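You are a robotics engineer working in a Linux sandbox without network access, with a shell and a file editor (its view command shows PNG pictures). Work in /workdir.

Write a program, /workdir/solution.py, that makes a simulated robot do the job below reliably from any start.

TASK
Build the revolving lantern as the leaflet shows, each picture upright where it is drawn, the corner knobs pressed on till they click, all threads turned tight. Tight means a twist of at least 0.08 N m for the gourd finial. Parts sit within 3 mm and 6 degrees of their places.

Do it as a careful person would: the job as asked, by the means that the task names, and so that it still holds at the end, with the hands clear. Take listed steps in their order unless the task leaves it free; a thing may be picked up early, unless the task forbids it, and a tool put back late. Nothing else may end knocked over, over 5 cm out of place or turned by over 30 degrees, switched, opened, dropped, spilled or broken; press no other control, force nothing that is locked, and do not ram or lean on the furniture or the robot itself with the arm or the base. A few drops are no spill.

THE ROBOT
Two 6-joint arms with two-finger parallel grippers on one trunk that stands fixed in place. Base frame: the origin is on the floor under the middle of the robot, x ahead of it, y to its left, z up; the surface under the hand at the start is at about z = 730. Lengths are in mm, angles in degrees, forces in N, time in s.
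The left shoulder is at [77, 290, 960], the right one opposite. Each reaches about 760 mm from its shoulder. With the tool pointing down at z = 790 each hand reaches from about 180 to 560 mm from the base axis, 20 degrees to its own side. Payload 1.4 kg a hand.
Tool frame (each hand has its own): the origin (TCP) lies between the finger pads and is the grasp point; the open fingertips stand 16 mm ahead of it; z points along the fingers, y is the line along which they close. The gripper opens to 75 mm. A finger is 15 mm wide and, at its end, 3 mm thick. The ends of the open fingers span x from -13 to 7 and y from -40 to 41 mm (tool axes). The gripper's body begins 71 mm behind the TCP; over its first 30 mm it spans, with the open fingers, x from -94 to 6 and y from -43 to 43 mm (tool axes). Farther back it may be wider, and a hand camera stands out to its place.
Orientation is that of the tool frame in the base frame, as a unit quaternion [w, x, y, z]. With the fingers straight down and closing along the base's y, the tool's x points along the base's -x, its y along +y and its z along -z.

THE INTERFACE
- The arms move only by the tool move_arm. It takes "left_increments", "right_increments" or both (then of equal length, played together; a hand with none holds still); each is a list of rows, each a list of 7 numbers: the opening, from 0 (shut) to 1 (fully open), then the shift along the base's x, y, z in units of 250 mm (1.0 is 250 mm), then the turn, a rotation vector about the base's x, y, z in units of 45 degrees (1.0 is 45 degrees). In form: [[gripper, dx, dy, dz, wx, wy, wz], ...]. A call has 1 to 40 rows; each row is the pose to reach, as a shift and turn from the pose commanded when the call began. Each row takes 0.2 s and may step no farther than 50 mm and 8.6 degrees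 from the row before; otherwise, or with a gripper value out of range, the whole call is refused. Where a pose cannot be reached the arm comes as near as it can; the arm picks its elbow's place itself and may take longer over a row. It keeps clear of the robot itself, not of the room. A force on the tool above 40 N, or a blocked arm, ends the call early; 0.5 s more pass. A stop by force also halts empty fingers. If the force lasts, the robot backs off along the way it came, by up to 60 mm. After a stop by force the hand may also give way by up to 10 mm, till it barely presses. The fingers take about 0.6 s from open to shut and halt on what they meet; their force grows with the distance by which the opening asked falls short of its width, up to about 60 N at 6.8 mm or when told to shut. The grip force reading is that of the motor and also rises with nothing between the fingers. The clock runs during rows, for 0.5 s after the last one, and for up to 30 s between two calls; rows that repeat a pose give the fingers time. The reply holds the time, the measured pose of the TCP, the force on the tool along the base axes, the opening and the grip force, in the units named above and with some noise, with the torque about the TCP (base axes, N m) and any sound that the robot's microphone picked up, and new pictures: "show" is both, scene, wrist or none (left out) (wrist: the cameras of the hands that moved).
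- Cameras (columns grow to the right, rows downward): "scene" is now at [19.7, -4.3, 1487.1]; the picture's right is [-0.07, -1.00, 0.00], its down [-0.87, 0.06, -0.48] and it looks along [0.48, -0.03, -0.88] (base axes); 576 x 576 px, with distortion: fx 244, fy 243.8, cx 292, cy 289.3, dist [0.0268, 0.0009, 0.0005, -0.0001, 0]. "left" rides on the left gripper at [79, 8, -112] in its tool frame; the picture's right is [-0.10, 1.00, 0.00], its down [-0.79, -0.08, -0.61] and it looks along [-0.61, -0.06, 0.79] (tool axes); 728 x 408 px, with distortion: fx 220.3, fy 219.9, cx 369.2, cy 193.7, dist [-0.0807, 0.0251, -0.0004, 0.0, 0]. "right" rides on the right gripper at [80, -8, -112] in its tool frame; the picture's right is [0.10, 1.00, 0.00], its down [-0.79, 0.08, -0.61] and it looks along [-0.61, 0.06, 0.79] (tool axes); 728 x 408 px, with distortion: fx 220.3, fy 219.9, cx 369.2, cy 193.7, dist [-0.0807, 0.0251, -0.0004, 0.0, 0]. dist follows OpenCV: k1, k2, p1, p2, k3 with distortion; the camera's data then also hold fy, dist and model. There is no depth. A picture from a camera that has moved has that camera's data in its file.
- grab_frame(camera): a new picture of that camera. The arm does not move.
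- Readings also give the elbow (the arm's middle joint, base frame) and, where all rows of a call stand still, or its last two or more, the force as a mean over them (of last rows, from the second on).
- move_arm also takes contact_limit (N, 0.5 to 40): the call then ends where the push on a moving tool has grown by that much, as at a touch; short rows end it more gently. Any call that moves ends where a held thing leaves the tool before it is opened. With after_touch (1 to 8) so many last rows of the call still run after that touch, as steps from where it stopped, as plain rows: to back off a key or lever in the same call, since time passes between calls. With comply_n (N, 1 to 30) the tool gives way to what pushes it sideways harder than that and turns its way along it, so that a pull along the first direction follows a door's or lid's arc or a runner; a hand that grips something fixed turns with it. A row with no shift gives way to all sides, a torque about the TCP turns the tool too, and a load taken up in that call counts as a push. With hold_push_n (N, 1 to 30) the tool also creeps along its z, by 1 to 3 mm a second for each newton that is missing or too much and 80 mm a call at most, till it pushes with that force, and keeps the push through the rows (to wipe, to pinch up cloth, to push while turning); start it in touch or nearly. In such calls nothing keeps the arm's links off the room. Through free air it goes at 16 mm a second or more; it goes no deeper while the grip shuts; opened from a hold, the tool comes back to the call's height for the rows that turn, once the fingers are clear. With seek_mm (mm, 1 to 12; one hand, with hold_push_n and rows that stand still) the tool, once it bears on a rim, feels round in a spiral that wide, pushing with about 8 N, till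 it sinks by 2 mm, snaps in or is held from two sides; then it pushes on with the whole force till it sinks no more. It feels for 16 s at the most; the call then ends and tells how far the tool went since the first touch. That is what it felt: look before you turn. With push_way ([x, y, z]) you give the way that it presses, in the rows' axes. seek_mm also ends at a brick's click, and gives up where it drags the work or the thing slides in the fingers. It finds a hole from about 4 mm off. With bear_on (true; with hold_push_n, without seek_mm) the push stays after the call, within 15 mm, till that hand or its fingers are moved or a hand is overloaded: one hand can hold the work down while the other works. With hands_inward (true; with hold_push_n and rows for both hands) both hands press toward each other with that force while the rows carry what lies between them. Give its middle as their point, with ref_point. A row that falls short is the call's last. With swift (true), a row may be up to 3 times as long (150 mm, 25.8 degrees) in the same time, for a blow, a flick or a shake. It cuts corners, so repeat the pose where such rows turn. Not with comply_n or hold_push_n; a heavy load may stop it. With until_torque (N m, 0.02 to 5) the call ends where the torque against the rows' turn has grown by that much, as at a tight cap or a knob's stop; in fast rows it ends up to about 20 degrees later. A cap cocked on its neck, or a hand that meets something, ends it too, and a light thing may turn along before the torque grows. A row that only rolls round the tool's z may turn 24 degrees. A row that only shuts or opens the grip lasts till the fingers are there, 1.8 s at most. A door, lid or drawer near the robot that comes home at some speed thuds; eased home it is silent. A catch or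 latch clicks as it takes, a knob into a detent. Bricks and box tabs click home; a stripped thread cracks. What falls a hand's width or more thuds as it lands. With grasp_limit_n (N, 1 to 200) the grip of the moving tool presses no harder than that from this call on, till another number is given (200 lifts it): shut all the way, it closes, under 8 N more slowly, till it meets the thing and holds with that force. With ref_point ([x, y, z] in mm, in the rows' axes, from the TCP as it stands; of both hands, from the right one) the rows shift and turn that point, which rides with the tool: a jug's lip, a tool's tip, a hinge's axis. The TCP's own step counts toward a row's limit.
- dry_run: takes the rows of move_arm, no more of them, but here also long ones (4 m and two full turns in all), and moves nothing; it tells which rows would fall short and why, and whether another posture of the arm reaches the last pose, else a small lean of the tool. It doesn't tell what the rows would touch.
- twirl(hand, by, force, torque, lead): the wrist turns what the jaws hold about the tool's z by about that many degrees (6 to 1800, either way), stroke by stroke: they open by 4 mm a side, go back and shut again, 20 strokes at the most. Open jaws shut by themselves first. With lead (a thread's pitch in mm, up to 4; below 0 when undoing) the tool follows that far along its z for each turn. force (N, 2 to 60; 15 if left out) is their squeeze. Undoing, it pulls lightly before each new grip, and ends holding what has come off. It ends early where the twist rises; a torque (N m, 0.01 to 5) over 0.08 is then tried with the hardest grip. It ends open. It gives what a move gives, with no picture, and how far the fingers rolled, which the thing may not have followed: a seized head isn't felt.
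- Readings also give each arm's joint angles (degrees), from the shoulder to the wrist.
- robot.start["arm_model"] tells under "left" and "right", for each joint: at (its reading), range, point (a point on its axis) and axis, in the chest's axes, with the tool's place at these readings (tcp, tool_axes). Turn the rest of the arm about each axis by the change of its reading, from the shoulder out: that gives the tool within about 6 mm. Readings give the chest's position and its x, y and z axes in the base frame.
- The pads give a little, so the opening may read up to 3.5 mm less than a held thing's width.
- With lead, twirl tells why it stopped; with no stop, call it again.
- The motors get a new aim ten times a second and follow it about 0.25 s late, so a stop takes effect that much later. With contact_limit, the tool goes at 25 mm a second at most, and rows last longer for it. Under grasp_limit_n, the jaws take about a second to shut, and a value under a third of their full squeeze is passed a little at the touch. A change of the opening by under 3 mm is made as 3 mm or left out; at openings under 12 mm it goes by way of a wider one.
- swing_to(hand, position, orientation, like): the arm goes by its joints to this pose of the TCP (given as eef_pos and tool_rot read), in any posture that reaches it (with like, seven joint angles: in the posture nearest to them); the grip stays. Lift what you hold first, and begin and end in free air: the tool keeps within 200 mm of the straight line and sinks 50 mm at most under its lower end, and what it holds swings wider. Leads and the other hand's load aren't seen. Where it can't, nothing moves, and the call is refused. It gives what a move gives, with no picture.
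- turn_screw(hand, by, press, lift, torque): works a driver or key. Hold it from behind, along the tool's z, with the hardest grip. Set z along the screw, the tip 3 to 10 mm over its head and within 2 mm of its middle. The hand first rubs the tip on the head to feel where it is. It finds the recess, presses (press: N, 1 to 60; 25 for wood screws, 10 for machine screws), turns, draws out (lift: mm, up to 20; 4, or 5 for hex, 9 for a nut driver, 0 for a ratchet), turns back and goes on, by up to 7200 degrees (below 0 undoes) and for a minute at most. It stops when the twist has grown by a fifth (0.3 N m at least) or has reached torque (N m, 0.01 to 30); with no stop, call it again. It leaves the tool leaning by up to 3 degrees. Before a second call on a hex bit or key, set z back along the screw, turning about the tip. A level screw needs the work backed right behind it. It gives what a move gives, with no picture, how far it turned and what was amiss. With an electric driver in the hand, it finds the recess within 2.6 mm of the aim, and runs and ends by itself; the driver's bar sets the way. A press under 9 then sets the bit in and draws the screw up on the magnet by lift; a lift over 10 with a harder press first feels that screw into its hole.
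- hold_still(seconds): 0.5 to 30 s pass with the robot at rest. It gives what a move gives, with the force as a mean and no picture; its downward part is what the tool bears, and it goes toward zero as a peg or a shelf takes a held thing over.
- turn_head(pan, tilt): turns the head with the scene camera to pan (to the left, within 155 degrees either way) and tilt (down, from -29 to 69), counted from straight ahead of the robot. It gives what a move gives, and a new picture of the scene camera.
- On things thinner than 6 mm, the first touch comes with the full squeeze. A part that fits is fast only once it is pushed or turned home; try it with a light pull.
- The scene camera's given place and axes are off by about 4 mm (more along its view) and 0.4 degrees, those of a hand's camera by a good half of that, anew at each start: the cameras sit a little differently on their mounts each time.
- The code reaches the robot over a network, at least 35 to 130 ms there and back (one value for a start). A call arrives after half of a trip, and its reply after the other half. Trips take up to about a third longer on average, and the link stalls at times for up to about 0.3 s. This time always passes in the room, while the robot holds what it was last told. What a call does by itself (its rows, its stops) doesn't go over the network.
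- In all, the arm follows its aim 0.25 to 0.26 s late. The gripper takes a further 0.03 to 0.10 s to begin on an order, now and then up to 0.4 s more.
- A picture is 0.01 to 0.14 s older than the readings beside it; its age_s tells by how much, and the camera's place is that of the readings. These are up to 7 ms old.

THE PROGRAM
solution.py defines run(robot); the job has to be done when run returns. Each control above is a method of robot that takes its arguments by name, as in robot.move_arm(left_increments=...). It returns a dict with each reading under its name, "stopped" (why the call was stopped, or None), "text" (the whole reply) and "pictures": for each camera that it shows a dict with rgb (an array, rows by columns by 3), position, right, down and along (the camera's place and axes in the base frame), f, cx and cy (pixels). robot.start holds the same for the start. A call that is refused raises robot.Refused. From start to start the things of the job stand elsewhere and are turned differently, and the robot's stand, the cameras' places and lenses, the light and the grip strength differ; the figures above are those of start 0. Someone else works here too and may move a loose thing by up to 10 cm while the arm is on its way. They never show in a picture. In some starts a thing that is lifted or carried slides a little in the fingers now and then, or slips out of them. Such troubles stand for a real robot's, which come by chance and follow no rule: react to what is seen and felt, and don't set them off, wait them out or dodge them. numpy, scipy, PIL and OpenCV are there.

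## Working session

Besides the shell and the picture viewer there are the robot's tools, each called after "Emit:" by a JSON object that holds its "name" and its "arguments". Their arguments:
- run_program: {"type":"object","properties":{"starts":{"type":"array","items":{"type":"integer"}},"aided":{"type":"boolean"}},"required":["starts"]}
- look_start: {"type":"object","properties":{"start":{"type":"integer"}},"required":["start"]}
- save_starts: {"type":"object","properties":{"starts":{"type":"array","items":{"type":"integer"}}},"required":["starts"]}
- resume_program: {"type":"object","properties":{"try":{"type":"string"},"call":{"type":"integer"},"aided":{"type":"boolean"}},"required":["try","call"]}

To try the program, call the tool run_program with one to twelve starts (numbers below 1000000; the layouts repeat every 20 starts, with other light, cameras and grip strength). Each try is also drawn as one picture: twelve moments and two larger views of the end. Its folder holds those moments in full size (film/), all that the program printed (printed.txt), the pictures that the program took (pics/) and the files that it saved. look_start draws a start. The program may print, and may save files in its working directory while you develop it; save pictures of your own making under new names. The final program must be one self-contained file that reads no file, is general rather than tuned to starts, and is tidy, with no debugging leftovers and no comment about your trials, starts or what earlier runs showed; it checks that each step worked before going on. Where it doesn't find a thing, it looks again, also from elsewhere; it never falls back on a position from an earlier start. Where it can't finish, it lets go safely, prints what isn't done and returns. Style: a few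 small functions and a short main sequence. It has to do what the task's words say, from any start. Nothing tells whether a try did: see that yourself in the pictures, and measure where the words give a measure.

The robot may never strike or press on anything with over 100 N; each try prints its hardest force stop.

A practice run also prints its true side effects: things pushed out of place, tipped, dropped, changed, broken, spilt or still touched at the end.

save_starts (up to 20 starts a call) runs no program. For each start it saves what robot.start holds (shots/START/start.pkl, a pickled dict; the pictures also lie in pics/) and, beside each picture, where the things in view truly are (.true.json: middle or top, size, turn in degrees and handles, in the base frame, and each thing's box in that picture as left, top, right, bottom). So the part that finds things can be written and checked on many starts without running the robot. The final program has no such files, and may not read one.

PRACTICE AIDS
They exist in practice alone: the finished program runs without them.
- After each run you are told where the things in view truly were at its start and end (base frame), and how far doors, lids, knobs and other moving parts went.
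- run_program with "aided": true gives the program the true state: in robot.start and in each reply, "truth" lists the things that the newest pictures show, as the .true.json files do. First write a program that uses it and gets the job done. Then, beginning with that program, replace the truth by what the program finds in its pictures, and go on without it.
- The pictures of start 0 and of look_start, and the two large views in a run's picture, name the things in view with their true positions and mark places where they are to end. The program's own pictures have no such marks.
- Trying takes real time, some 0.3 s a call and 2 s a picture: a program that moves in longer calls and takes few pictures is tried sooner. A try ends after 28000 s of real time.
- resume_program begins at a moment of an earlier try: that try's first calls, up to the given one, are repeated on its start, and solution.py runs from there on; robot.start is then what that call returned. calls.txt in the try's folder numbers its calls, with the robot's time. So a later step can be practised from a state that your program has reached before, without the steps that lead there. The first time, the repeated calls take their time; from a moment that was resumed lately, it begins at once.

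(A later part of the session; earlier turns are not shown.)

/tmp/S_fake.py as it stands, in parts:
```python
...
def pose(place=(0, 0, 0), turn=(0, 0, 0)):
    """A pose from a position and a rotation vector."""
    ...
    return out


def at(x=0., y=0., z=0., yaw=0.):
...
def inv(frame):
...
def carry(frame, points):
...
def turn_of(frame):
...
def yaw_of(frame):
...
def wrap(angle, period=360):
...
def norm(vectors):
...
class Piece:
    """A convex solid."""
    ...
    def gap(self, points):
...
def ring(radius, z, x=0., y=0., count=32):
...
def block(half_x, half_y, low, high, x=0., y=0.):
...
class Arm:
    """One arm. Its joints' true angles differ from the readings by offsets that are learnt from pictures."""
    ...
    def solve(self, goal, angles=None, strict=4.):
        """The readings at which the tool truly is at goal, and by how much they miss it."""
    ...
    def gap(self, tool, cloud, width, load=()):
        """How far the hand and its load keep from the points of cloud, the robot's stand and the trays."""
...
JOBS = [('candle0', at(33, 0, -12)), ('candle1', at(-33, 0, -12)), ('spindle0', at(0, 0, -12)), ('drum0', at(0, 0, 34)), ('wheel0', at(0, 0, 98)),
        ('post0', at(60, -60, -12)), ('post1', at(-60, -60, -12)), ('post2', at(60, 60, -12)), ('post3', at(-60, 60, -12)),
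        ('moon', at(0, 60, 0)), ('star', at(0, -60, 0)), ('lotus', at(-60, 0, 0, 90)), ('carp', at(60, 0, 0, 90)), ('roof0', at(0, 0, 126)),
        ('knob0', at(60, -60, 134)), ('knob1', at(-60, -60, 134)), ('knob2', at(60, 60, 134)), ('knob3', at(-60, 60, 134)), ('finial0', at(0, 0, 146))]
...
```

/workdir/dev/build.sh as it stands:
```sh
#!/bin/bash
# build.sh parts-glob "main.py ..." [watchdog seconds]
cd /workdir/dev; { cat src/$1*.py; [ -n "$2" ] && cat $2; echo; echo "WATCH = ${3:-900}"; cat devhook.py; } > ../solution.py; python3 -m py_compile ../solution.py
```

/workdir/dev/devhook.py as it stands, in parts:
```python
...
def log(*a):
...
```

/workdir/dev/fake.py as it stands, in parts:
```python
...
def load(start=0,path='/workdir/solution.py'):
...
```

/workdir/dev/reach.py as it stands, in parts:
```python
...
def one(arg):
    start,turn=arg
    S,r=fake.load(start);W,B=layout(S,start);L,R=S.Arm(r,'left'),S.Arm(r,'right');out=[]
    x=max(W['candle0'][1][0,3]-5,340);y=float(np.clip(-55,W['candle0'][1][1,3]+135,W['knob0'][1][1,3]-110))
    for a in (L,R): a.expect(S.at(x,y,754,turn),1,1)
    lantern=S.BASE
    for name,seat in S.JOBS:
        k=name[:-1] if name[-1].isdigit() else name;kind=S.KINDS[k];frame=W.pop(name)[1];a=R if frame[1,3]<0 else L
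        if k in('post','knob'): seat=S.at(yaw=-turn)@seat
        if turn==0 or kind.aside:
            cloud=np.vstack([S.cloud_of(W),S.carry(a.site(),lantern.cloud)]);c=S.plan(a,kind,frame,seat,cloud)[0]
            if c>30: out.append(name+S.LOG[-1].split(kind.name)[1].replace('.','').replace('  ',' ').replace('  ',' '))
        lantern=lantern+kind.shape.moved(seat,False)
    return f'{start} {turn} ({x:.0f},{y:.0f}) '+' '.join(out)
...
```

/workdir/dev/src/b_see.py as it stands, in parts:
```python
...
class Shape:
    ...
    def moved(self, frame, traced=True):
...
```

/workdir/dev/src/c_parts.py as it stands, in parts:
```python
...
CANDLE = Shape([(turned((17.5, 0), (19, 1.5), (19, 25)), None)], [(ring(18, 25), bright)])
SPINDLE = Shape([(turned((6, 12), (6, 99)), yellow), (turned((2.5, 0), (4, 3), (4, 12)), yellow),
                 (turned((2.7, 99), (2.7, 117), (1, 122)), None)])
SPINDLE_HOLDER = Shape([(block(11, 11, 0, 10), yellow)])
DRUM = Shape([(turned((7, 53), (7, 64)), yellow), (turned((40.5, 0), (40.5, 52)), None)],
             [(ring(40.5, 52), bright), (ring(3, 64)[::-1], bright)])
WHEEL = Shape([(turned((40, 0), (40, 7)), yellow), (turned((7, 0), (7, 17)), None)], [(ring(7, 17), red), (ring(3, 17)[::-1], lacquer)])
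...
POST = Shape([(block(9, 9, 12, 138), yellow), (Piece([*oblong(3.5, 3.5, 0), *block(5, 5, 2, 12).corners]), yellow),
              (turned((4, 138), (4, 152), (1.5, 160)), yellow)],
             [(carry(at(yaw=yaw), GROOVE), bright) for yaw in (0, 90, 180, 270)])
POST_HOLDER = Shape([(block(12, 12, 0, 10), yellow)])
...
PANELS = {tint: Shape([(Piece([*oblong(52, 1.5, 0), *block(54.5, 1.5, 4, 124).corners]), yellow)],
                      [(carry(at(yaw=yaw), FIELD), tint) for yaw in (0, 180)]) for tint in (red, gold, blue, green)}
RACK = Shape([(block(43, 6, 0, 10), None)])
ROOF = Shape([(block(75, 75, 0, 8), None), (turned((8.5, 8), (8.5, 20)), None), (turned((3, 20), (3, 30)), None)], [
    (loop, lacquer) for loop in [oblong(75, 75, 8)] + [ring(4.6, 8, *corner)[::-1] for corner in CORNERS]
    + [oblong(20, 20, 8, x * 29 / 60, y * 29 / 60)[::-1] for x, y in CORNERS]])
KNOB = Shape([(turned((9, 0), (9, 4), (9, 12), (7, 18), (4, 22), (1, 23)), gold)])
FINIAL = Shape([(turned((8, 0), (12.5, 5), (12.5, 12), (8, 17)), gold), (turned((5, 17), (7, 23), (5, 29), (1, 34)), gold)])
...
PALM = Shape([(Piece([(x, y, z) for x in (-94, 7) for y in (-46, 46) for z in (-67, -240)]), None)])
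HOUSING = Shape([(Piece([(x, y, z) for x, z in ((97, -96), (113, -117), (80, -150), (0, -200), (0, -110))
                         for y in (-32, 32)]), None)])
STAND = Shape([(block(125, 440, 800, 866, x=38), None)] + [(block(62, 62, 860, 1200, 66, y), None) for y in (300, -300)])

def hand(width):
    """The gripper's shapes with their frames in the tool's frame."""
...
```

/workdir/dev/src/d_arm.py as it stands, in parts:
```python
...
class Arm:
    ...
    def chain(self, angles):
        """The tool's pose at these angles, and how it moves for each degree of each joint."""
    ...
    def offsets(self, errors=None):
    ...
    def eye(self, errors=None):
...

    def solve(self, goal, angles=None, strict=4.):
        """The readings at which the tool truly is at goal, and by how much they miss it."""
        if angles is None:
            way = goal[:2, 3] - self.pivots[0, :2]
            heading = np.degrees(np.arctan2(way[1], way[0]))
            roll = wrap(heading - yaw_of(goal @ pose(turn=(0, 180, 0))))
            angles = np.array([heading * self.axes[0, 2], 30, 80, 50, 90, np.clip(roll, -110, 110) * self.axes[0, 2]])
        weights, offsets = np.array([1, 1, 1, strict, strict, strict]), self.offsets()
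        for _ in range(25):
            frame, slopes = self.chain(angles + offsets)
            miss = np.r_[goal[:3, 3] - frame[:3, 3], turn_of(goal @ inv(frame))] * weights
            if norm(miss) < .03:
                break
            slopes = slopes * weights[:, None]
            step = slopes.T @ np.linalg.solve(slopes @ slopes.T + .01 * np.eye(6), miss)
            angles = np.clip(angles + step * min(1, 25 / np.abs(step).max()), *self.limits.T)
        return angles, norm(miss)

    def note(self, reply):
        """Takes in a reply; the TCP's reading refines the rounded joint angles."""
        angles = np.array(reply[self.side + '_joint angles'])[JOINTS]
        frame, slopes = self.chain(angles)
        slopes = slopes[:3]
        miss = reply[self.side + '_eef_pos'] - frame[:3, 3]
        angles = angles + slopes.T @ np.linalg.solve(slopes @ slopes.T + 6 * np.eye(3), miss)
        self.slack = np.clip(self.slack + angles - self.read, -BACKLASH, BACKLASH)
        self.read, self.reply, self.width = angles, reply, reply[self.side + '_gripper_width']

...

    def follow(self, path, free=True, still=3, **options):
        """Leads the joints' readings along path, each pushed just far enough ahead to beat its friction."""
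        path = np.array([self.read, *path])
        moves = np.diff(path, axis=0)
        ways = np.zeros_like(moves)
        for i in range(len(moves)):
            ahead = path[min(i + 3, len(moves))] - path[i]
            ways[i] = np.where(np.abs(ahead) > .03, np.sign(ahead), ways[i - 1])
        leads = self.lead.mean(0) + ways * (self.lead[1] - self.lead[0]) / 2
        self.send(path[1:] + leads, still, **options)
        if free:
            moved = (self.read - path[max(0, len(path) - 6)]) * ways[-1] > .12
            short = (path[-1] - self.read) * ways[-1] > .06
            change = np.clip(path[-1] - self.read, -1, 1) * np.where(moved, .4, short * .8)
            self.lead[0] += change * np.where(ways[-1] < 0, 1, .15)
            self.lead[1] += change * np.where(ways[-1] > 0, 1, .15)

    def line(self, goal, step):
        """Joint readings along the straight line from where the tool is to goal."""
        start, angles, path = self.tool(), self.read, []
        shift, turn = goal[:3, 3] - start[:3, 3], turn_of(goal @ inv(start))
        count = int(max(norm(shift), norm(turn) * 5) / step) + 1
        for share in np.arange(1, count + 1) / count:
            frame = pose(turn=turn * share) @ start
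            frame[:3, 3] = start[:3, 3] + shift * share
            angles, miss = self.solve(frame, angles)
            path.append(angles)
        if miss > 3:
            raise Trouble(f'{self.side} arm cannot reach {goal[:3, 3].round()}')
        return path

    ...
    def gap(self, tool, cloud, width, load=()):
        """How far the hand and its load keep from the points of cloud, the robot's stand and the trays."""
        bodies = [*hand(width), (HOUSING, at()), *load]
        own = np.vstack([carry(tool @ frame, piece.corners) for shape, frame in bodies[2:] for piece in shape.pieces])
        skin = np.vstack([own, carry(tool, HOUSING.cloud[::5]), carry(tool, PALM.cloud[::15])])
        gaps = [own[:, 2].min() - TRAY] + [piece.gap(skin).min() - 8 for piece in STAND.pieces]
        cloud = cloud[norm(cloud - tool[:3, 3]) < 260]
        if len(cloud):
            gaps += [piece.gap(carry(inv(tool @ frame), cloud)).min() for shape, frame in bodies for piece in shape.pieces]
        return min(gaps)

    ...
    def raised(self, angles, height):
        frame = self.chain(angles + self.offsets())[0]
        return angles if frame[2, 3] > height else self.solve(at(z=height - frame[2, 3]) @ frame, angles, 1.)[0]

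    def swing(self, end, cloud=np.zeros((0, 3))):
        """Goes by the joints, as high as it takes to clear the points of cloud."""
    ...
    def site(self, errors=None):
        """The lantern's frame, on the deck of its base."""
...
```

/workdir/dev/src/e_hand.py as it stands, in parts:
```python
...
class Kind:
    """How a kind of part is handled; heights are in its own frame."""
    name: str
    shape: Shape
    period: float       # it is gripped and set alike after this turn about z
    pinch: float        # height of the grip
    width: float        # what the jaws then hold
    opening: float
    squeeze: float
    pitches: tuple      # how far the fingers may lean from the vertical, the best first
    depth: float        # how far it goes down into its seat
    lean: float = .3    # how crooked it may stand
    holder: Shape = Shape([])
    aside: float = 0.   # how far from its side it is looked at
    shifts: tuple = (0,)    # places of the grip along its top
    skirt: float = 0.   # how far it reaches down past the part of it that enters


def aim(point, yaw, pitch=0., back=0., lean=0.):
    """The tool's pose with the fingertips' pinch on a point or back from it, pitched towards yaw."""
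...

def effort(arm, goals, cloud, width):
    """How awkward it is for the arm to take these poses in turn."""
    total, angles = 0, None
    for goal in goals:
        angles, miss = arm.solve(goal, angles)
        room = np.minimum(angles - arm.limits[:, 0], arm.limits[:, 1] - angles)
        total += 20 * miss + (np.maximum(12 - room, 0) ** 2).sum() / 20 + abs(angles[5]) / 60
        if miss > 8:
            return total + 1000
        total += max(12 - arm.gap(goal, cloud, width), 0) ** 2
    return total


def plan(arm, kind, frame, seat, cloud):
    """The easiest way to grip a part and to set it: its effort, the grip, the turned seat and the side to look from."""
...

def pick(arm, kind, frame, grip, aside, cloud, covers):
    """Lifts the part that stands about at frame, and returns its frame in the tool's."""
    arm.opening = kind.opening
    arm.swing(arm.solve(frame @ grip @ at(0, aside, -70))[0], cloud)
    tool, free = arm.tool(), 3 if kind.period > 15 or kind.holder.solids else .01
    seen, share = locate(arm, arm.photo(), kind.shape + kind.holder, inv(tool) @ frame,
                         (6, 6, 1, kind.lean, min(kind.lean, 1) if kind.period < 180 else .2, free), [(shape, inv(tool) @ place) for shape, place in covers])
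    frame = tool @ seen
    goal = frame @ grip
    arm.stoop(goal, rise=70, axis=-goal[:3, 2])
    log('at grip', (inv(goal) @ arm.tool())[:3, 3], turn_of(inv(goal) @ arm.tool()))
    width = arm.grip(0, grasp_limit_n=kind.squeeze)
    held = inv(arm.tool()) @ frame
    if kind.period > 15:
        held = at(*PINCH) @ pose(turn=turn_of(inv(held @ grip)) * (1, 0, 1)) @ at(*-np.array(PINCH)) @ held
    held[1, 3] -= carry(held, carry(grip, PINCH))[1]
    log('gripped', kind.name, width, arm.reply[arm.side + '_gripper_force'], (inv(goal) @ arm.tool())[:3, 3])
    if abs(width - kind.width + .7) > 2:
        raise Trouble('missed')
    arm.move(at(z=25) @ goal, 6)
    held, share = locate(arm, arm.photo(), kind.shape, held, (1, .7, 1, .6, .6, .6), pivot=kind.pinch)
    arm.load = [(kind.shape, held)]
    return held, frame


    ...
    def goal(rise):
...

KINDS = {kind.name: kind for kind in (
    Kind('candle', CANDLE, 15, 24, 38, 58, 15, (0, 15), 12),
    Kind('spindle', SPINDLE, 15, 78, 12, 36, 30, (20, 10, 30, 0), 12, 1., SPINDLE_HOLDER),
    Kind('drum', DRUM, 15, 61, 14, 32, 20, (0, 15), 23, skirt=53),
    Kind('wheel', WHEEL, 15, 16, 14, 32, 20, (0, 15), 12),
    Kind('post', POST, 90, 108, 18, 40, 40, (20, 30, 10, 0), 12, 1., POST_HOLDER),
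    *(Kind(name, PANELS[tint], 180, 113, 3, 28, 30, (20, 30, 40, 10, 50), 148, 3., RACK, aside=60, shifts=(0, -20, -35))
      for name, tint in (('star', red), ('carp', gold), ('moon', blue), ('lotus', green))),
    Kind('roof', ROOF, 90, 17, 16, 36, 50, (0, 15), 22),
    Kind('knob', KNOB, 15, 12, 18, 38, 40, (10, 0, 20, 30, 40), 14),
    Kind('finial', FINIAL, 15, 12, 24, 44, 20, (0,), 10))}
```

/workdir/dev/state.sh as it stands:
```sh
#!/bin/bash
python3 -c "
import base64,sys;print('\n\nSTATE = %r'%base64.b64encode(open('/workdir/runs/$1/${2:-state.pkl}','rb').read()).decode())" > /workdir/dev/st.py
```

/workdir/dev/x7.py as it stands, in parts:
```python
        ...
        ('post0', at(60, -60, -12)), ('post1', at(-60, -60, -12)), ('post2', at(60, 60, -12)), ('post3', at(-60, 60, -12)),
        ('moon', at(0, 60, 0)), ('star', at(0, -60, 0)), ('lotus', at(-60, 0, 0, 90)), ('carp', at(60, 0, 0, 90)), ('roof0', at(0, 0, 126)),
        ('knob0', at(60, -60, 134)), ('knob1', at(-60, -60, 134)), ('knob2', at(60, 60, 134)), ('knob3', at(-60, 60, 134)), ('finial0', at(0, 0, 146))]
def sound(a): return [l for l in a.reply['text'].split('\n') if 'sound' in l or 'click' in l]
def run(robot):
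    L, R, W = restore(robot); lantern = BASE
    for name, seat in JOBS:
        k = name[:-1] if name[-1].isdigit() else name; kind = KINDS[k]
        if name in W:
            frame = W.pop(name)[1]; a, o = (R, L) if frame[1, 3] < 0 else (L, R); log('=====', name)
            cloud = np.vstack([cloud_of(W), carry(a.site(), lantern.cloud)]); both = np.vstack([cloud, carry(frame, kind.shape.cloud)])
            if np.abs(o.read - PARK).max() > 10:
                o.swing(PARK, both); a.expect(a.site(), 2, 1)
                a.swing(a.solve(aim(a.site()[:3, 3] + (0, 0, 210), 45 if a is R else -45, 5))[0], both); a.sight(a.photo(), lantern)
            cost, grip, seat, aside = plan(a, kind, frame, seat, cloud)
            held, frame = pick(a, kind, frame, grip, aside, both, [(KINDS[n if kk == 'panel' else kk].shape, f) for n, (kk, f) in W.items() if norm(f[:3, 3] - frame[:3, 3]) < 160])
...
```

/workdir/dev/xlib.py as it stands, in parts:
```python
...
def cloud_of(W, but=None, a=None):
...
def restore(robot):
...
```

```bash
cd /workdir/dev; cat > /tmp/p.py <<'E'
import sys;sys.path.insert(0,'/workdir/dev')
import fake,numpy as np
S,r=fake.load(0);L=S.Arm(r,'left');print(L.limits.T,L.zero);print(L.pivots);print(L.rest[:3,3])
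none=np.zeros((0,3))
def why(goals,cloud=none,w=20):
    q=None;worst=0;s=''
    for g in goals:
        q,m=L.solve(g,q);room=np.minimum(q-L.limits[:,0],L.limits[:,1]-q);gap=L.gap(g,cloud,w)
        if m>1.5: return f'j{room.argmin()+1}:{m:.0f}'
        if gap<4: return f'g{gap:.0f}'
        worst=max(worst,12-room.min())
    return f'ok{12-worst:.0f}' if worst>0 else 'OK'
P=(0,10,20,30,40,50,60)
print('PICK  heading+y / heading-y')
for y in (215,325,410):
  for x in (195,265,335,400,470,540,570,605):
    print(x,y,' | '.join(' '.join(f'{why([S.aim((x,y,849+h),yaw,p) for h in (0,18)]):>6}' for p in P) for yaw in (90,-90)))
lantern=S.BASE
for n,seat in S.JOBS[:9]: lantern=lantern+S.KINDS[n[:-1]].shape.moved(seat,False)
print('PLACE')
for sx,sy in ((340,-55),(360,-55),(405,-55),(405,-20)):
  cloud=S.carry(S.at(sx,sy,754),lantern.cloud)
  for nm,dx,dy,yaw in (('+y',0,60,0),('-y',0,-60,0),('-x',-60,0,-90),('+x',60,0,-90)):
    print(sx,sy,nm,' | '.join(' '.join(f'{why([S.at(sx+dx,sy+dy,754+h,yaw)@S.aim((sh,0,113),0,p) for h in (166,0)],cloud,12):>6}' for p in P[1:]) for sh in (15,0,-20)))
E
python3 /tmp/p.py
```

```text
[[-145.  -85.   22.  -85.    5. -115.]
 [ 170.  115.  172.   85.  175.  115.]] [30.4 14.1 94.4 71.3 89.2 29.6]
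[[  60.   299.8  919. ]
 [  77.2  289.7  959.9]
 [ 132.8  257.1 1215.9]
 [ 349.7  130.  1194.9]
 [ 384.   110.  1121.1]
 [ 349.8  129.5 1085.6]]
[305.2 128.3 954.9]
PICK  heading+y / heading-y
195 215    ok9  j6:11  j6:54  j6:93 j6:127 j6:159 j4:182 |     OK     OK     OK     OK    g-6    g-8  j6:32
265 215     OK    ok6  j6:11  j6:47  j6:83 j6:120 j4:148 |     OK     OK     OK     OK     OK     OK    ok2
335 215     OK   ok11    ok4  j6:17  j6:51  j6:88 j4:114 |     OK     OK     OK     OK     OK     OK    ok7
400 215     OK     OK    ok7    ok1  j6:28  j6:64  j4:84 |     OK     OK     OK     OK     OK     OK   ok10
470 215     OK     OK   ok10    ok5   j6:9  j4:37 j4:104 |     OK     OK     OK     OK     OK     OK     OK
540 215   ok10    ok5   j4:5  j4:31  j3:81 j3:140 j3:154 |    ok4    ok9   ok12     OK     OK     OK    ok7
570 215  j3:24  j3:24 j4:106 j3:131 j3:155 j3:139 j3:243 | j3:113  j3:23  j3:18    ok0    ok2    ok0   j4:7
605 215 j3:173 j3:181 j3:160 j3:168 j3:167 j3:270 j3:303 | j3:123 j3:202 j3:180 j3:172 j3:163 j3:160  j3:86
195 325     OK     OK     OK     OK   j6:7  j6:69 j6:125 |     OK     OK    ok7  j6:28  j6:78 j6:122 j6:162
265 325     OK     OK     OK     OK    ok7  j6:25  j6:81 |     OK     OK     OK    ok3  j6:33  j6:78 j6:124
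335 325     OK     OK     OK     OK   ok11    ok1  j6:48 |     OK     OK     OK    ok8   j6:4  j6:45  j6:93
400 325     OK     OK     OK     OK     OK    ok5  j6:26 |     OK     OK     OK   ok11    ok4  j6:23  j6:69
470 325     OK     OK     OK     OK     OK    ok8   j6:7 |     OK     OK     OK     OK    ok7   j6:5  j4:34
540 325    ok9   ok10   ok10    ok8    ok5   j4:7  j4:46 |   ok10    ok9    ok6    ok2   j4:5  j4:77 j3:102
570 325   j4:7  j3:23  j3:27  j3:31  j4:35  j3:52  j3:67 |  j4:27  j3:28  j4:25  j3:42 j3:110 j3:136 j3:119
605 325 j3:177 j3:173 j3:171 j3:169 j3:176 j3:137 j3:126 | j3:171 j3:171 j3:173 j3:194 j3:105 j3:140 j3:247
195 410     OK     OK     OK     OK    g-6    g-8    g-8 |   j6:2  j6:42  j6:79 j6:112 j6:142 j6:169 j4:186
265 410     OK     OK     OK     OK     OK     OK     OK |    ok8    ok0  j6:34  j6:66 j6:100 j6:133 j4:152
335 410     OK     OK     OK     OK     OK     OK     OK |   ok12    ok6   j6:5  j6:35  j6:67 j6:102 j4:120
400 410     OK     OK     OK     OK     OK     OK     OK |     OK    ok9    ok3  j6:13  j6:43  j4:70  j4:97
470 410     OK     OK     OK     OK     OK     OK     OK |     OK   ok12    ok7    ok1  j4:21  j4:66 j3:155
540 410    ok0    ok7   ok12     OK     OK     OK     OK |    ok9    ok3   j4:2  j3:66 j3:123 j3:118 j3:200
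570 410 j3:132  j3:63  j3:36    ok2    ok6    ok7    ok4 |   j4:2  j3:48 j3:123 j3:151 j3:109 j3:170 j3:271
605 410 j3:186 j3:172 j3:188 j3:178 j3:164 j3:156  j3:70 | j3:176 j3:113 j3:137 j3:155 j3:267 j3:293 j3:327
PLACE
340 -55 +y j3:107    ok0     OK     OK     OK     g2 | j4:116    ok1     OK     OK     g0    g-5 |  j4:64    ok2     OK     g4   g-11   g-21
340 -55 -y j3:216 j3:139 j3:160  j3:45     OK     g2 | j3:199 j3:163 j3:144  j3:19     g0    g-5 | j3:176 j3:170 j3:123  j4:10   g-11   g-21
340 -55 -x j3:118    ok2     OK     OK     OK     g1 | j3:100    ok4     OK     OK     OK     g3 |  j4:69    ok6     OK     OK     g3    g-1
340 -55 +x j3:205 j3:190 j3:115     OK     OK     g1 | j3:184 j3:159  j3:34     OK     OK     g3 | j3:124 j3:134    ok0     OK     g3    g-1
360 -55 +y j3:123  j4:17     OK     OK     OK     g2 | j3:108   j4:4     OK     OK     OK     g3 | j4:116    ok1     OK     g4     g0    g-5
360 -55 -y j3:216 j3:193 j3:188 j3:123     OK     g2 | j3:195 j3:142 j3:163  j3:58     OK     g3 | j3:199 j3:163 j3:144  j3:19     g0    g-5
360 -55 -x j3:134  j4:10     OK     OK     OK     g1 | j3:115    ok1     OK     OK     OK     g3 | j3:109    ok4     OK     OK     g3    g-1
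360 -55 +x j3:208 j3:144 j3:154   ok10     OK     g1 | j3:210 j3:122 j3:128     OK     OK     g3 | j3:184 j3:161  j3:69     OK     g3    g-1
405 -55 +y j3:168  j3:98    ok9     OK     OK     g2 | j3:147  j3:59   ok10     OK     OK     g3 | j3:132  j4:30   ok12     g4     g3    g-1
405 -55 -y j3:333 j3:239 j3:190 j3:187    ok4     g2 | j3:315 j3:214 j3:152 j3:164   ok12     g3 | j3:242 j3:203 j3:202 j3:134     g3    g-1
405 -55 -x j3:182 j3:103   ok10     OK     OK     g1 | j3:149  j3:56   ok11     OK     OK     g3 | j3:133  j4:26     OK     OK     g3    g-1
405 -55 +x j3:332 j3:236 j3:183 j3:180   ok10     g1 | j3:314 j3:212 j3:145 j3:155     OK     g3 | j3:239 j3:199 j3:195 j3:127     g3    g-1
405 -20 +y j3:139  j4:24     OK     OK     OK     g2 | j3:121   j4:3     OK     OK     OK     g3 | j3:104    ok2     OK     g4     g3    g-1
405 -20 -y j3:230 j3:192 j3:174  j3:47     OK     g2 | j3:200 j3:141 j3:154    ok6     OK     g3 | j3:200 j3:186 j3:123     g4     g3    g-1
405 -20 -x j3:133  j4:26     OK     OK     OK     g1 | j3:117   j4:9     OK     OK     OK     g3 | j3:110    ok1     OK     OK     g3    g-1
405 -20 +x j3:239 j3:199 j3:195 j3:127     OK     g1 | j3:205 j3:185 j3:168  j3:54     OK     g3 | j3:206 j3:172 j3:145   j4:7     g3    g-1
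```

```bash
cd /workdir/dev; python3 - <<'E'
p='src/d_arm.py';s=open(p).read()
a=s.index('    def solve(');b=s.index('    def note(')
s=s[:a]+'''    def solve(self, goal, angles=None):
        """The readings at which the tool truly is at goal, leaning where it must, and its miss in mm and degrees."""
        if angles is None:
            way = goal[:2, 3] - self.pivots[0, :2]
            heading = np.degrees(np.arctan2(way[1], way[0]))
            roll = wrap(heading - yaw_of(goal @ pose(turn=(0, 180, 0))))
            angles = np.array([heading * self.axes[0, 2], 30, 80, 50, 90, np.clip(roll, -110, 110) * self.axes[0, 2]])
        weights, offsets, (low, high) = np.array([1, 1, 1, .7, .7, .7]), self.offsets(), self.limits.T
        for _ in range(20):
            frame, slopes = self.chain(angles + offsets)
            miss = np.r_[goal[:3, 3] - frame[:3, 3], turn_of(goal @ inv(frame))]
            slopes, free = slopes * weights[:, None], np.ones(6, bool)
            for _ in range(3):
                step = np.linalg.solve(slopes.T @ slopes * np.outer(free, free) + .01 * np.eye(6),
                                       slopes.T @ (miss * weights) * free)
                stuck = (angles <= low) & (step < 0) | (angles >= high) & (step > 0)
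                if not stuck.any():
                    break
                free &= ~stuck
            if np.abs(step).max() < .004:
                break
            angles = np.clip(angles + step * min(1, 25 / np.abs(step).max()), low, high)
        return angles, norm(miss)

'''+s[b:]
s=s.replace("self.solve(at(z=height - frame[2, 3]) @ frame, angles, 1.)[0]","self.solve(at(z=height - frame[2, 3]) @ frame, angles)[0]")
s=s.replace("        if miss > 3:\n","        if miss > 15:\n")
open(p,'w').write(s)
E
cat > x9.py <<'E'
def run(robot):
    L, R, W = restore(robot); cloud = cloud_of(W); rng = np.random.default_rng(1); out = []
    for a, sg in ((L, 1), (R, -1)):
        a.swing(a.solve(aim((330, sg * 280, 960), 0, 0))[0], cloud); n = 0
        for k in range(3000):
            g = aim((rng.uniform(185, 300), sg * rng.uniform(0, 500), rng.choice([750, 750, 850, 900])), rng.uniform(-120, 120), rng.uniform(-25, 55))
            q, miss = a.solve(g); gap = a.gap(at(z=100 * 0) @ g, np.zeros((0, 3)), 40)
            own = np.vstack([carry(g, HOUSING.cloud), carry(g, PALM.cloud)]); gaps = [p.gap(own).min() for p in STAND.pieces]
            if miss > .3 or not -25 < min(gaps) < 30: continue
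            f, s0 = a.chain(q)[0], a.chain(a.sent)[0]
            r = robot._r.dry_run(**{a.side + '_increments': [[40 / 75, *((f[:3, 3] - s0[:3, 3]) / 250).tolist(), *(turn_of(f @ inv(s0)) / 45).tolist()]]})
            out.append((a.side, q, f, gaps, r['text'])); n += 1
            if n == 120: break
    _pk.dump(out, open('dry.pkl', 'wb'))
E
./state.sh 009_start0; ./build.sh '[a-e]' "st.py xlib.py x9.py" 600
```

```text
(no output)
```

Emit:
{"name": "resume_program", "arguments": {"try": "009_start0", "call": 35}}

```text
start 0: the program ran to its end; ended at 129 s after 242 calls; force stops 0; side effects: none; picture: runs/018_start0/film.png
truly, at the start (base frame, mm): lantern base middle [406.0, -85.0, 742.0], turned 6.0 degrees; bamboo post middle [246.0, 216.0, 816.0], turned -91.0 degrees; bamboo post middle [316.0, 215.0, 816.0], turned -91.0 degrees; bamboo post middle [386.0, 214.0, 816.0], turned -91.0 degrees; bamboo post middle [456.0, 213.0, 816.0], turned -91.0 degrees; red star panel middle [321.0, 325.0, 798.0], turned -91.0 degrees; yellow carp panel middle [460.0, 323.0, 798.0], turned -91.0 degrees; blue moon panel middle [251.0, 326.0, 798.0], turned -91.0 degrees; green lotus panel middle [390.0, 324.0, 798.0], turned -91.0 degrees; tin candle middle [260.0, -290.0, 749.0], turned -90.0 degrees; tin candle middle [260.0, -365.0, 749.0], turned -90.0 degrees; lantern spindle middle [260.0, -430.0, 797.0], turned -90.0 degrees; paper shadow drum middle [470.0, -300.0, 768.0], turned -90.0 degrees; foil vane wheel middle [357.0, -300.0, 744.0], turned -90.0 degrees; lantern roof middle [433.0, -445.0, 751.0], turned -90.0 degrees; corner knob middle [245.0, 158.0, 747.0], turned -91.0 degrees
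truly, at the end (base frame, mm): lantern base middle [344.0, -56.0, 742.0], turned 0.0 degrees; bamboo post middle [246.0, 216.0, 816.0], turned -91.0 degrees; bamboo post middle [316.0, 215.0, 816.0], turned -91.0 degrees; bamboo post middle [386.0, 214.0, 816.0], turned -91.0 degrees; bamboo post middle [456.0, 213.0, 816.0], turned -91.0 degrees; red star panel middle [321.0, 325.0, 798.0], turned -91.0 degrees; yellow carp panel middle [460.0, 323.0, 798.0], turned -91.0 degrees; blue moon panel middle [251.0, 326.0, 798.0], turned -91.0 degrees; green lotus panel middle [390.0, 324.0, 798.0], turned -91.0 degrees; tin candle middle [260.0, -290.0, 749.0], turned -90.0 degrees; tin candle middle [260.0, -365.0, 749.0], turned -90.0 degrees; lantern spindle middle [260.0, -430.0, 797.0], turned -90.0 degrees; paper shadow drum middle [470.0, -300.0, 768.0], turned -90.0 degrees; foil vane wheel middle [357.0, -300.0, 744.0], turned -90.0 degrees; lantern roof middle [433.0, -445.0, 751.0], turned -90.0 degrees; corner knob middle [245.0, 158.0, 747.0], turned -91.0 degrees
```

```bash
cd /workdir; tail -2 runs/018_start0/log.txt; python3 - <<'E'
import pickle,numpy as np,re,collections
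np.set_printoptions(precision=0,suppress=True,linewidth=200)
o=pickle.load(open('runs/018_start0/dry.pkl','rb'))
print(collections.Counter(re.sub(r'-?[0-9.]+','N',r[4])[:260] for r in o).most_common(8))
for which in (0,1):
    R=sorted([r for r in o if (np.argmin(r[3])>0)==which],key=lambda r:min(r[3]))
    print(' '.join(f"{min(r[3]):.0f}{'X' if 'short' in r[4] else '.'}" for r in R))
E
```

```text
[1|93] swing right 22 36 0 12
[2|113] real 32.958306550979614 cpu 2.726389943
[('every row is in reach', 191), ("left hand would fall short: row N (row N: the arm would meet the robot's body; short by N mm and N degrees; no clear posture reaches the last pose from here; it does with the tool turned by [N, N, N] degrees about the base axes)", 25), ("right hand would fall short: row N (row N: the arm would meet the robot's body; short by N mm and N degrees; no clear posture reaches the last pose from here; it does with the tool turned by [N, N, N] degrees about the base axes)", 15), ("left hand would fall short: row N (row N: the arm would meet the robot's body; short by N mm and N degrees; no clear posture reaches the last pose from here)", 4), ("right hand would fall short: row N (row N: the arm would meet the robot's body; short by N mm and N degrees; another posture of the arm reaches the last pose)", 3), ("left hand would fall short: row N (row N: the arm would meet the robot's body; short by N mm and N degrees; another posture of the arm reaches the last pose)", 2)]
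-24X -24X -24X -24X -23X -23X -23X -22. -22X -21X -21X -20. -20X -20. -20X -19X -18X -18. -16. -15X -15X -14. -14. -14X -14. -14X -13. -13X -13X -12X -11X -11. -11X -11X -10X -10X -9. -9X -9. -9. -9. -8. -8. -8X -8X -7X -7X -7. -7. -6X -6. -6X -6. -5. -4X -4X -4. -4X -3X -3. -3. -2. -2. -1. -1. -0. -0X 0. 1. 2X 2. 2. 2. 2. 3. 3. 4. 4. 4. 5. 5. 5. 5. 5X 5. 6. 6. 6. 6. 6. 6. 7. 7. 7. 7. 7. 7. 7. 7. 8. 8. 8. 9X 9. 9. 9. 9. 10X 10. 10. 11. 11X 12. 12. 12. 12. 12. 12. 12X 13. 14. 14. 15. 15. 15. 16. 16. 16. 16. 17. 17. 18. 18. 19. 19. 19. 20. 20. 21. 21. 21. 22. 24. 24. 24. 24. 25. 25. 26. 26. 26. 26. 27. 28. 28. 28. 29. 29. 29. 29. 29. 29. 30. 30.
-25X -25. -22. -17. -16. -16. -16. -15. -14. -14. -13. -11. -11. -10. -10. -10. -8. -8. -7. -7. -6. -6. -6. -4. -4X -4. -3. -3. -3X -3X -2. -1. 1. 2. 2. 2. 3. 3. 4. 5. 5. 6. 6. 6. 9. 10. 11. 13. 13. 15X 15. 15. 15. 16. 16. 17. 20. 22. 23. 24. 24. 24. 25. 25. 25. 25. 25. 26. 27. 27. 27. 27. 28. 28. 29. 29.
```

```bash
cd /workdir/dev; cat > /tmp/p.py <<'E'
import sys;sys.path.insert(0,'/workdir/dev')
import fake,numpy as np,pickle,re
from scipy.optimize import differential_evolution as de
S,r=fake.load(0);np.set_printoptions(precision=0,suppress=True)
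o=pickle.load(open('/workdir/runs/018_start0/dry.pkl','rb'))
for x in o:
    if 'short' in x[4] and min(x[3])>-5: print(x[0],x[1],x[2][:3,3],np.array(x[3]),re.findall(r'short by ([0-9.]+)',x[4]),'another' in x[4])
Y=np.array(['short' in x[4] for x in o]);F=np.array([x[2] for x in o])
def pts(sh): return np.einsum('nij,kj->nki',F[:,:3,:3],sh)+F[:,None,:3,3]
H,P,G=pts(S.HOUSING.cloud),pts(S.PALM.cloud),pts(np.vstack([S.carry(f,s.cloud) for s,f in S.hand(40)[:2]]))
def plate(X): 
    d=np.stack([X[...,0]-163,X[...,2]-866,np.abs(X[...,1])-440],-1);return (np.linalg.norm(d.clip(0),axis=-1)+d.max(-1).clip(max=0)).min(1)
def col(X): return (np.hypot(X[...,0]-60,np.abs(X[...,1])-300)+np.clip(860-X[...,2],0,999)).min(1)
A=np.c_[plate(H),plate(P),plate(G),col(H),col(P)]
def f(t): 
    g=(A-t).min(1);return np.mean(np.log1p(np.exp(np.where(Y,g,-g)/2)))
t=de(f,[(-40,40)]*3+[(0,120)]*2,seed=0,maxiter=60).x;print(t);g=(A-t).min(1);k=np.argsort(g);print(' '.join(f"{g[i]:.0f}{'X' if Y[i] else '.'}" for i in k if abs(g[i])<22))
E
python3 /tmp/p.py
```

```text
left [ -0.  15. 152.  32. 120. 115.] [203. 350. 759.] [ -0.  33. 432.] ['28.0'] False
left [  2.   9. 158.  20. 121.  96.] [209. 341. 758.] [ 11.  46. 421.] ['35.0'] False
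left [ -7.   6. 163.  13.  81.  95.] [220. 251. 762.] [ -4.  28. 390.] ['23.0'] False
left [ 16. -31. 150.  63. 109. -96.] [208. 355. 904.] [ 70.  -3. 413.] ['6.0'] False
left [ 40. -23. 151.  63. 118. 104.] [171. 259. 860.] [ 24.  -3. 337.] ['25.0'] False
left [-43. -29. 144.  71.  79.  65.] [180. 314. 915.] [ 93.  -4. 464.] ['8.0'] False
left [-74.  18. 161. -20.  44. -60.] [214. 487. 759.] [ -4.  68. 668.] ['96.0'] True
left [-47.  13. 149.  20.  64. -90.] [223. 427. 761.] [ -3.  52. 597.] ['11.0'] False
left [-25.  15. 151.  20.  95. -70.] [188. 420. 758.] [  2.  41. 542.] ['28.0'] False
left [-53.  13. 148.  15.  78. -57.] [183. 467. 760.] [ -4.  66. 662.] ['8.0'] False
left [ 35.  15. 151.   3.  57. -65.] [222. 115. 760.] [ 10.  66. 298.] ['12.0'] False
left [ 18. -18. 151.  56.  98. -62.] [175. 327. 859.] [ 38.  15. 416.] ['28.0'] False
left [ 14.  18. 159.   5. 110. -93.] [244. 354. 753.] [  5.  34. 406.] ['10.0'] False
left [-21.  21. 150.  23.  73.  51.] [215. 270. 765.] [ 12.  43. 435.] ['10.0'] False
right [-68.  22. 158. -27.  44. -55.] [ 244. -499.  758.] [  9. 686.  86.] ['103.0'] True
[-18.   5.  -7.  37.  57.]
-22X -20X -18X -17X -15X -15X -14X -13X -13X -13X -13X -12X -12X -10X -10X -9. -9X -8. -8. -8X -8X -7. -7X -6X -6X -5. -5X -5. -5X -4X -4X -4X -3X -2X -2. -2X -2X -2X -2X -1. -1X -0X -0. 1X 1. 1. 2. 2. 2X 2. 2. 3X 3. 4. 4. 4. 4. 4X 5X 5. 5. 6X 6. 6. 6. 7. 7. 7. 7. 7. 7. 7. 8. 8. 8. 8. 9X 9. 10. 10. 10. 11. 11. 12. 12. 12. 12. 13. 13. 13. 13. 13. 14. 14. 14. 15. 15. 15. 15. 15. 15. 16. 16. 16X 16. 17. 17X 17. 18. 18. 18. 18. 18. 19. 19. 19. 19. 19. 19. 21. 21. 21. 21. 22.
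```

```bash
cd /workdir/dev; python3 - <<'E'
p='src/d_arm.py';s=open(p).read()
s=s.replace("[piece.gap(skin).min() - 8 for piece in STAND.pieces]","[piece.gap(skin).min() for piece in STAND.pieces]")
s=s.replace('''    def follow(self''','''    def reaches(self, stops):
        """Asks the robot whether the arm keeps clear of its own body through these joint readings."""
        start, rows = self.chain(self.sent)[0], []
        for angles in (*np.linspace(self.read, stops[0], 5)[1:], *stops[1:]):
            frame = self.chain(angles + (0, 2, 1, -.5, 0, 0))[0]
            rows.append([.5, *((frame[:3, 3] - start[:3, 3]) / 250).tolist(), *(turn_of(frame @ inv(start)) / 45).tolist()])
        return 'short' not in self.robot.dry_run(**{self.side + '_increments': rows})['text']

    def follow(self''')
open(p,'w').write(s)
p='src/c_parts.py';s=open(p).read()
s=s.replace("[(block(62, 62, 860, 1200, 66, y), None) for y in (300, -300)]","[(Piece([*ring(58, 860, 60, y, 12), *ring(58, 1200, 60, y, 12)]), None) for y in (300, -300)]")
open(p,'w').write(s)
p='src/e_hand.py';s=open(p).read()
a=s.index('def effort(');b=s.index('def pick(')
s=s[:a]+'''def effort(arm, goals, cloud, width, strict):
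    """How awkward it is for the arm to take these poses in turn."""
    total, angles = 0, None
    for goal in goals:
        angles, miss = arm.solve(goal, angles)
        room = np.minimum(angles - arm.limits[:, 0], arm.limits[:, 1] - angles)
        total += strict * miss + (np.maximum(10 - room, 0) ** 2).sum() / 10 + abs(angles[5]) / 60
        if miss > 15:
            return total + 1000
        total += max(12 - arm.gap(arm.chain(angles + arm.offsets())[0], cloud, width), 0) ** 2
    return total


def plans(arm, kind, frame, seat, cloud):
    """Ways to grip a part and to set it, the easiest first: effort, grip, seat as turned, and the side to look from."""
    found, yaws = [], np.arange(0, 360, max(kind.period, 30))
    for rank, pitch in enumerate(kind.pitches):
        for place, (along, up) in enumerate(kind.shifts):
            if found and min(found)[0] < 3 * (rank + place) + 5:
                continue
            grips = [at(yaw=yaw) @ aim((along, 0, kind.pinch + up), 0, pitch) for yaw in yaws]
            sets = [effort(arm, [seat @ at(z=rise) @ grip for rise in (kind.depth + kind.skirt + 22, 0)],
                           cloud, kind.width + 12, 80) for grip in grips]
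            for yaw, grip in zip(yaws, grips) if min(sets) < 1000 else ():
                take = effort(arm, [frame @ grip, at(z=18) @ frame @ grip], cloud, kind.opening, 15)
                look, aside = min((effort(arm, [frame @ grip @ at(0, side, -70)], cloud, kind.opening, 3), side)
                                  for side in {kind.aside, -kind.aside})
                found.append((take + look / 2 + min(sets) + 3 * (rank + place), len(found), grip,
                              seat @ at(yaw=yaws[np.argmin(sets)] - yaw), aside,
                              np.round([take, look, min(sets), pitch, along, up, wrap(yaw + yaw_of(frame)), wrap(yaws[np.argmin(sets)] + yaw_of(seat))]).astype(int)))
    return sorted(found)


'''+s[b:]
s=s.replace("shifts: tuple = (0,)    # places of the grip along its top","shifts: tuple = ((0, 0),)   # other places of the grip, ahead and up")
a=s.index('KINDS =')
s=s[:a]+'''KINDS = {kind.name: kind for kind in (
    Kind('candle', CANDLE, 15, 24, 38, 58, 15, (0, 15, -15, 30, -25), 12),
    Kind('spindle', SPINDLE, 15, 78, 12, 36, 30, (20, 10, 30, 0, 40, -10), 12, 1., SPINDLE_HOLDER),
    Kind('drum', DRUM, 15, 61, 14, 32, 20, (0, 15, 30, 45), 23, skirt=53),
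    Kind('wheel', WHEEL, 15, 16, 14, 32, 20, (0, 15, 30), 12),
    Kind('post', POST, 90, 108, 18, 40, 40, (20, 30, 10, 0, 40), 12, 1., POST_HOLDER, shifts=((0, 0), (0, 15))),
    *(Kind(name, PANELS[tint], 180, 113, 3, 28, 30, (30, 37, 44, 50, 23), 148, 3., RACK, 60, ((0, 0), (12, 0), (-20, 0)))
      for name, tint in (('star', red), ('carp', gold), ('moon', blue), ('lotus', green))),
    Kind('roof', ROOF, 90, 17, 16.5, 36, 50, (0, 15, 30, 40), 22),
    Kind('knob', KNOB, 15, 12, 18, 38, 40, (0, 10, 20, 30, 40, -10), 14),
    Kind('finial', FINIAL, 15, 12, 24.5, 44, 20, (0,), 10))}
'''
open(p,'w').write(s)
p='x7.py';s=open(p).read()
s=s.replace("('knob0', at(60, -60, 134)), ('knob1', at(-60, -60, 134)), ('knob2', at(60, 60, 134)), ('knob3', at(-60, 60, 134))","('knob0', at(-60, 60, 134)), ('knob1', at(60, 60, 134)), ('knob2', at(-60, -60, 134)), ('knob3', at(60, -60, 134))")
s=s.replace("cost, grip, seat, aside = plan(a, kind, frame, seat, cloud)","cost, _, grip, seat, aside, info = plans(a, kind, frame, a.site() @ seat, cloud)[0]; seat = inv(a.site()) @ seat; log('plan', round(cost), info)")
open(p,'w').write(s)
p='reach.py';s=open(p).read()
s=s.replace("x=max(W['candle0'][1][0,3]-5,340)","x=max(W['candle0'][1][0,3]-5,350)")
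s=s.replace("c=S.plan(a,kind,frame,seat,cloud)[0]","pl=S.plans(a,kind,frame,a.site()@seat,cloud);c=pl[0][0] if pl else 9999")
s=s.replace("if c>30: out.append(name+S.LOG[-1].split(kind.name)[1].replace('.','').replace('  ',' ').replace('  ',' '))","if c>(65 if k in ('candle','knob') else 40): out.append(name+(str(pl[0][5].tolist()).replace(', ',' ') if pl else '!!!'))")
s=s.replace("if turn==0 or","if turn==90 or")
open(p,'w').write(s)
E
./build.sh '[a-e]' "st.py xlib.py x7.py" 1500; export OMP_NUM_THREADS=1 OPENBLAS_NUM_THREADS=1; time python3 reach.py "range(20)" "[90]"
```

```text
0 90 (350,-55) lotus[4 8 27 44 0 0 89 0]
1 90 (350,-55) lotus[5 17 27 44 0 0 88 0]
2 90 (350,-55) lotus[3 10 27 44 0 0 -89 0]
3 90 (355,-55) lotus[3 7 30 44 0 0 89 0]
4 90 (350,-60) lotus[3 2 30 50 12 0 -88 0] knob0[23 1 71 40 0 0 -88 -90] knob1[14 1 42 40 0 0 -88 30]
5 90 (405,-55) star[3 17 17 50 12 0 89 -90] lotus[7 20 41 50 12 0 89 0] carp[387 29 17 50 12 0 89 0]
6 90 (350,-55) knob0[104 2 71 40 0 0 -118 -90]
7 90 (350,-57) lotus[3 2 32 44 0 0 -89 0] knob0[27 1 71 40 0 0 -89 -90] knob1[10 1 42 40 0 0 -89 30]
8 90 (350,-55) knob0[104 2 71 40 0 0 -120 -90]
9 90 (350,-55) 
10 90 (350,-55) 
11 90 (350,-55) knob0[13 6 51 0 0 0 3 -60]
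12 90 (350,-55) lotus[6 16 27 44 0 0 -89 0]
13 90 (405,-55) lotus[3 2 35 50 0 0 88 0] carp[100 3 17 50 12 0 88 0]
14 90 (350,-55) lotus[4 12 27 44 0 0 -86 0]
15 90 (350,-63) lotus[3 2 30 50 12 0 -89 0] knob0[22 1 71 40 0 0 -89 -90] knob1[20 1 42 40 0 0 -89 30]
16 90 (350,-55) lotus[9 23 27 44 0 0 -87 0]
17 90 (350,-55) 
18 90 (356,-55) lotus[3 3 32 44 0 0 89 0]
19 90 (350,-55) lotus[4 19 27 44 0 0 -88 0]
real	1m19.498s
user	2m37.159s
sys	0m0.290s
```

```bash
cd /workdir/dev; sed -i "s/('moon', at(0, 60, 0)), ('star', at(0, -60, 0)), ('lotus', at(-60, 0, 0, 90)), ('carp', at(60, 0, 0, 90))/('star', at(60, 0, 0, 90)), ('lotus', at(0, -60, 0)), ('moon', at(-60, 0, 0, 90)), ('carp', at(0, 60, 0))/" x7.py; ./state.sh 017_start0 state95.pkl; ./build.sh '[a-e]' "st.py xlib.py x7.py" 1500; sed -n 216,219p ../runs/017_start0/calls.txt
```

```text
216 503.2 s move_arm
217 505.6 s move_arm
218 505.7 s grab_frame
219 511.4 s move_arm
```

Emit:
{"name": "resume_program", "arguments": {"try": "017_start0", "call": 218}}

```text
start 0: the program ran to its end; ended at 636 s after 46 calls; force stops 0; side effects: lt lotus is still touched; picture: runs/019_start0/film.png
truly, at the start (base frame, mm): lantern base middle [406.0, -85.0, 742.0], turned 6.0 degrees; bamboo post middle [246.0, 216.0, 816.0], turned -91.0 degrees; bamboo post middle [316.0, 215.0, 816.0], turned -91.0 degrees; bamboo post middle [386.0, 214.0, 816.0], turned -91.0 degrees; bamboo post middle [456.0, 213.0, 816.0], turned -91.0 degrees; red star panel middle [321.0, 325.0, 798.0], turned -91.0 degrees; yellow carp panel middle [460.0, 323.0, 798.0], turned -91.0 degrees; blue moon panel middle [251.0, 326.0, 798.0], turned -91.0 degrees; green lotus panel middle [390.0, 324.0, 798.0],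 turned -91.0 degrees; tin candle middle [260.0, -290.0, 749.0], turned -90.0 degrees; tin candle middle [260.0, -365.0, 749.0], turned -90.0 degrees; lantern spindle middle [260.0, -430.0, 797.0], turned -90.0 degrees; paper shadow drum middle [470.0, -300.0, 768.0], turned -90.0 degrees; foil vane wheel middle [357.0, -300.0, 744.0], turned -90.0 degrees; lantern roof middle [433.0, -445.0, 751.0], turned -90.0 degrees; corner knob middle [245.0, 158.0, 747.0], turned -91.0 degrees
truly, at the end (base frame, mm): lantern base middle [344.0, -56.0, 742.0], turned 0.0 degrees; bamboo post middle [405.0, -121.0, 822.0], turned -90.0 degrees; bamboo post middle [284.0, -116.0, 822.0], turned -90.0 degrees; bamboo post middle [404.0, 9.0, 822.0], turned -90.0 degrees; bamboo post middle [284.0, 4.0, 822.0], turned -179.0 degrees; red star panel middle [409.0, -54.0, 825.0], turned 96.0 degrees; yellow carp panel middle [460.0, 323.0, 798.0], turned -91.0 degrees; green lotus panel middle [346.0, -113.0, 974.0], turned -176.0 degrees; tin candle middle [377.0, -55.0, 755.0], turned 0.0 degrees; tin candle middle [311.0, -57.0, 755.0], turned -90.0 degrees; lantern spindle middle [344.0, -56.0, 803.0], turned -35.0 degrees; paper shadow drum middle [344.0, -56.0, 820.0], turned -90.0 degrees; foil vane wheel middle [344.0, -56.0, 860.0], turned 30.0 degrees; lantern roof middle [433.0, -445.0, 751.0], turned -90.0 degrees; corner knob middle [245.0, 158.0, 747.0], turned -91.0 degrees; corner knob middle [315.0, 157.0, 747.0], turned -91.0 degrees
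 (most recent call last):
  File "solution.py", line 985, in run
    _run(_Robot(robot))
    ~~~~^^^^^^^^^^^^^^^
  File "solution.py", line 927, in run
    held = place(a, kind, held, seat, lantern, cloud)
  File "solution.py", line 820, in place
    raise Trouble('stuck')
<run_path>.Trouble: stuck
```

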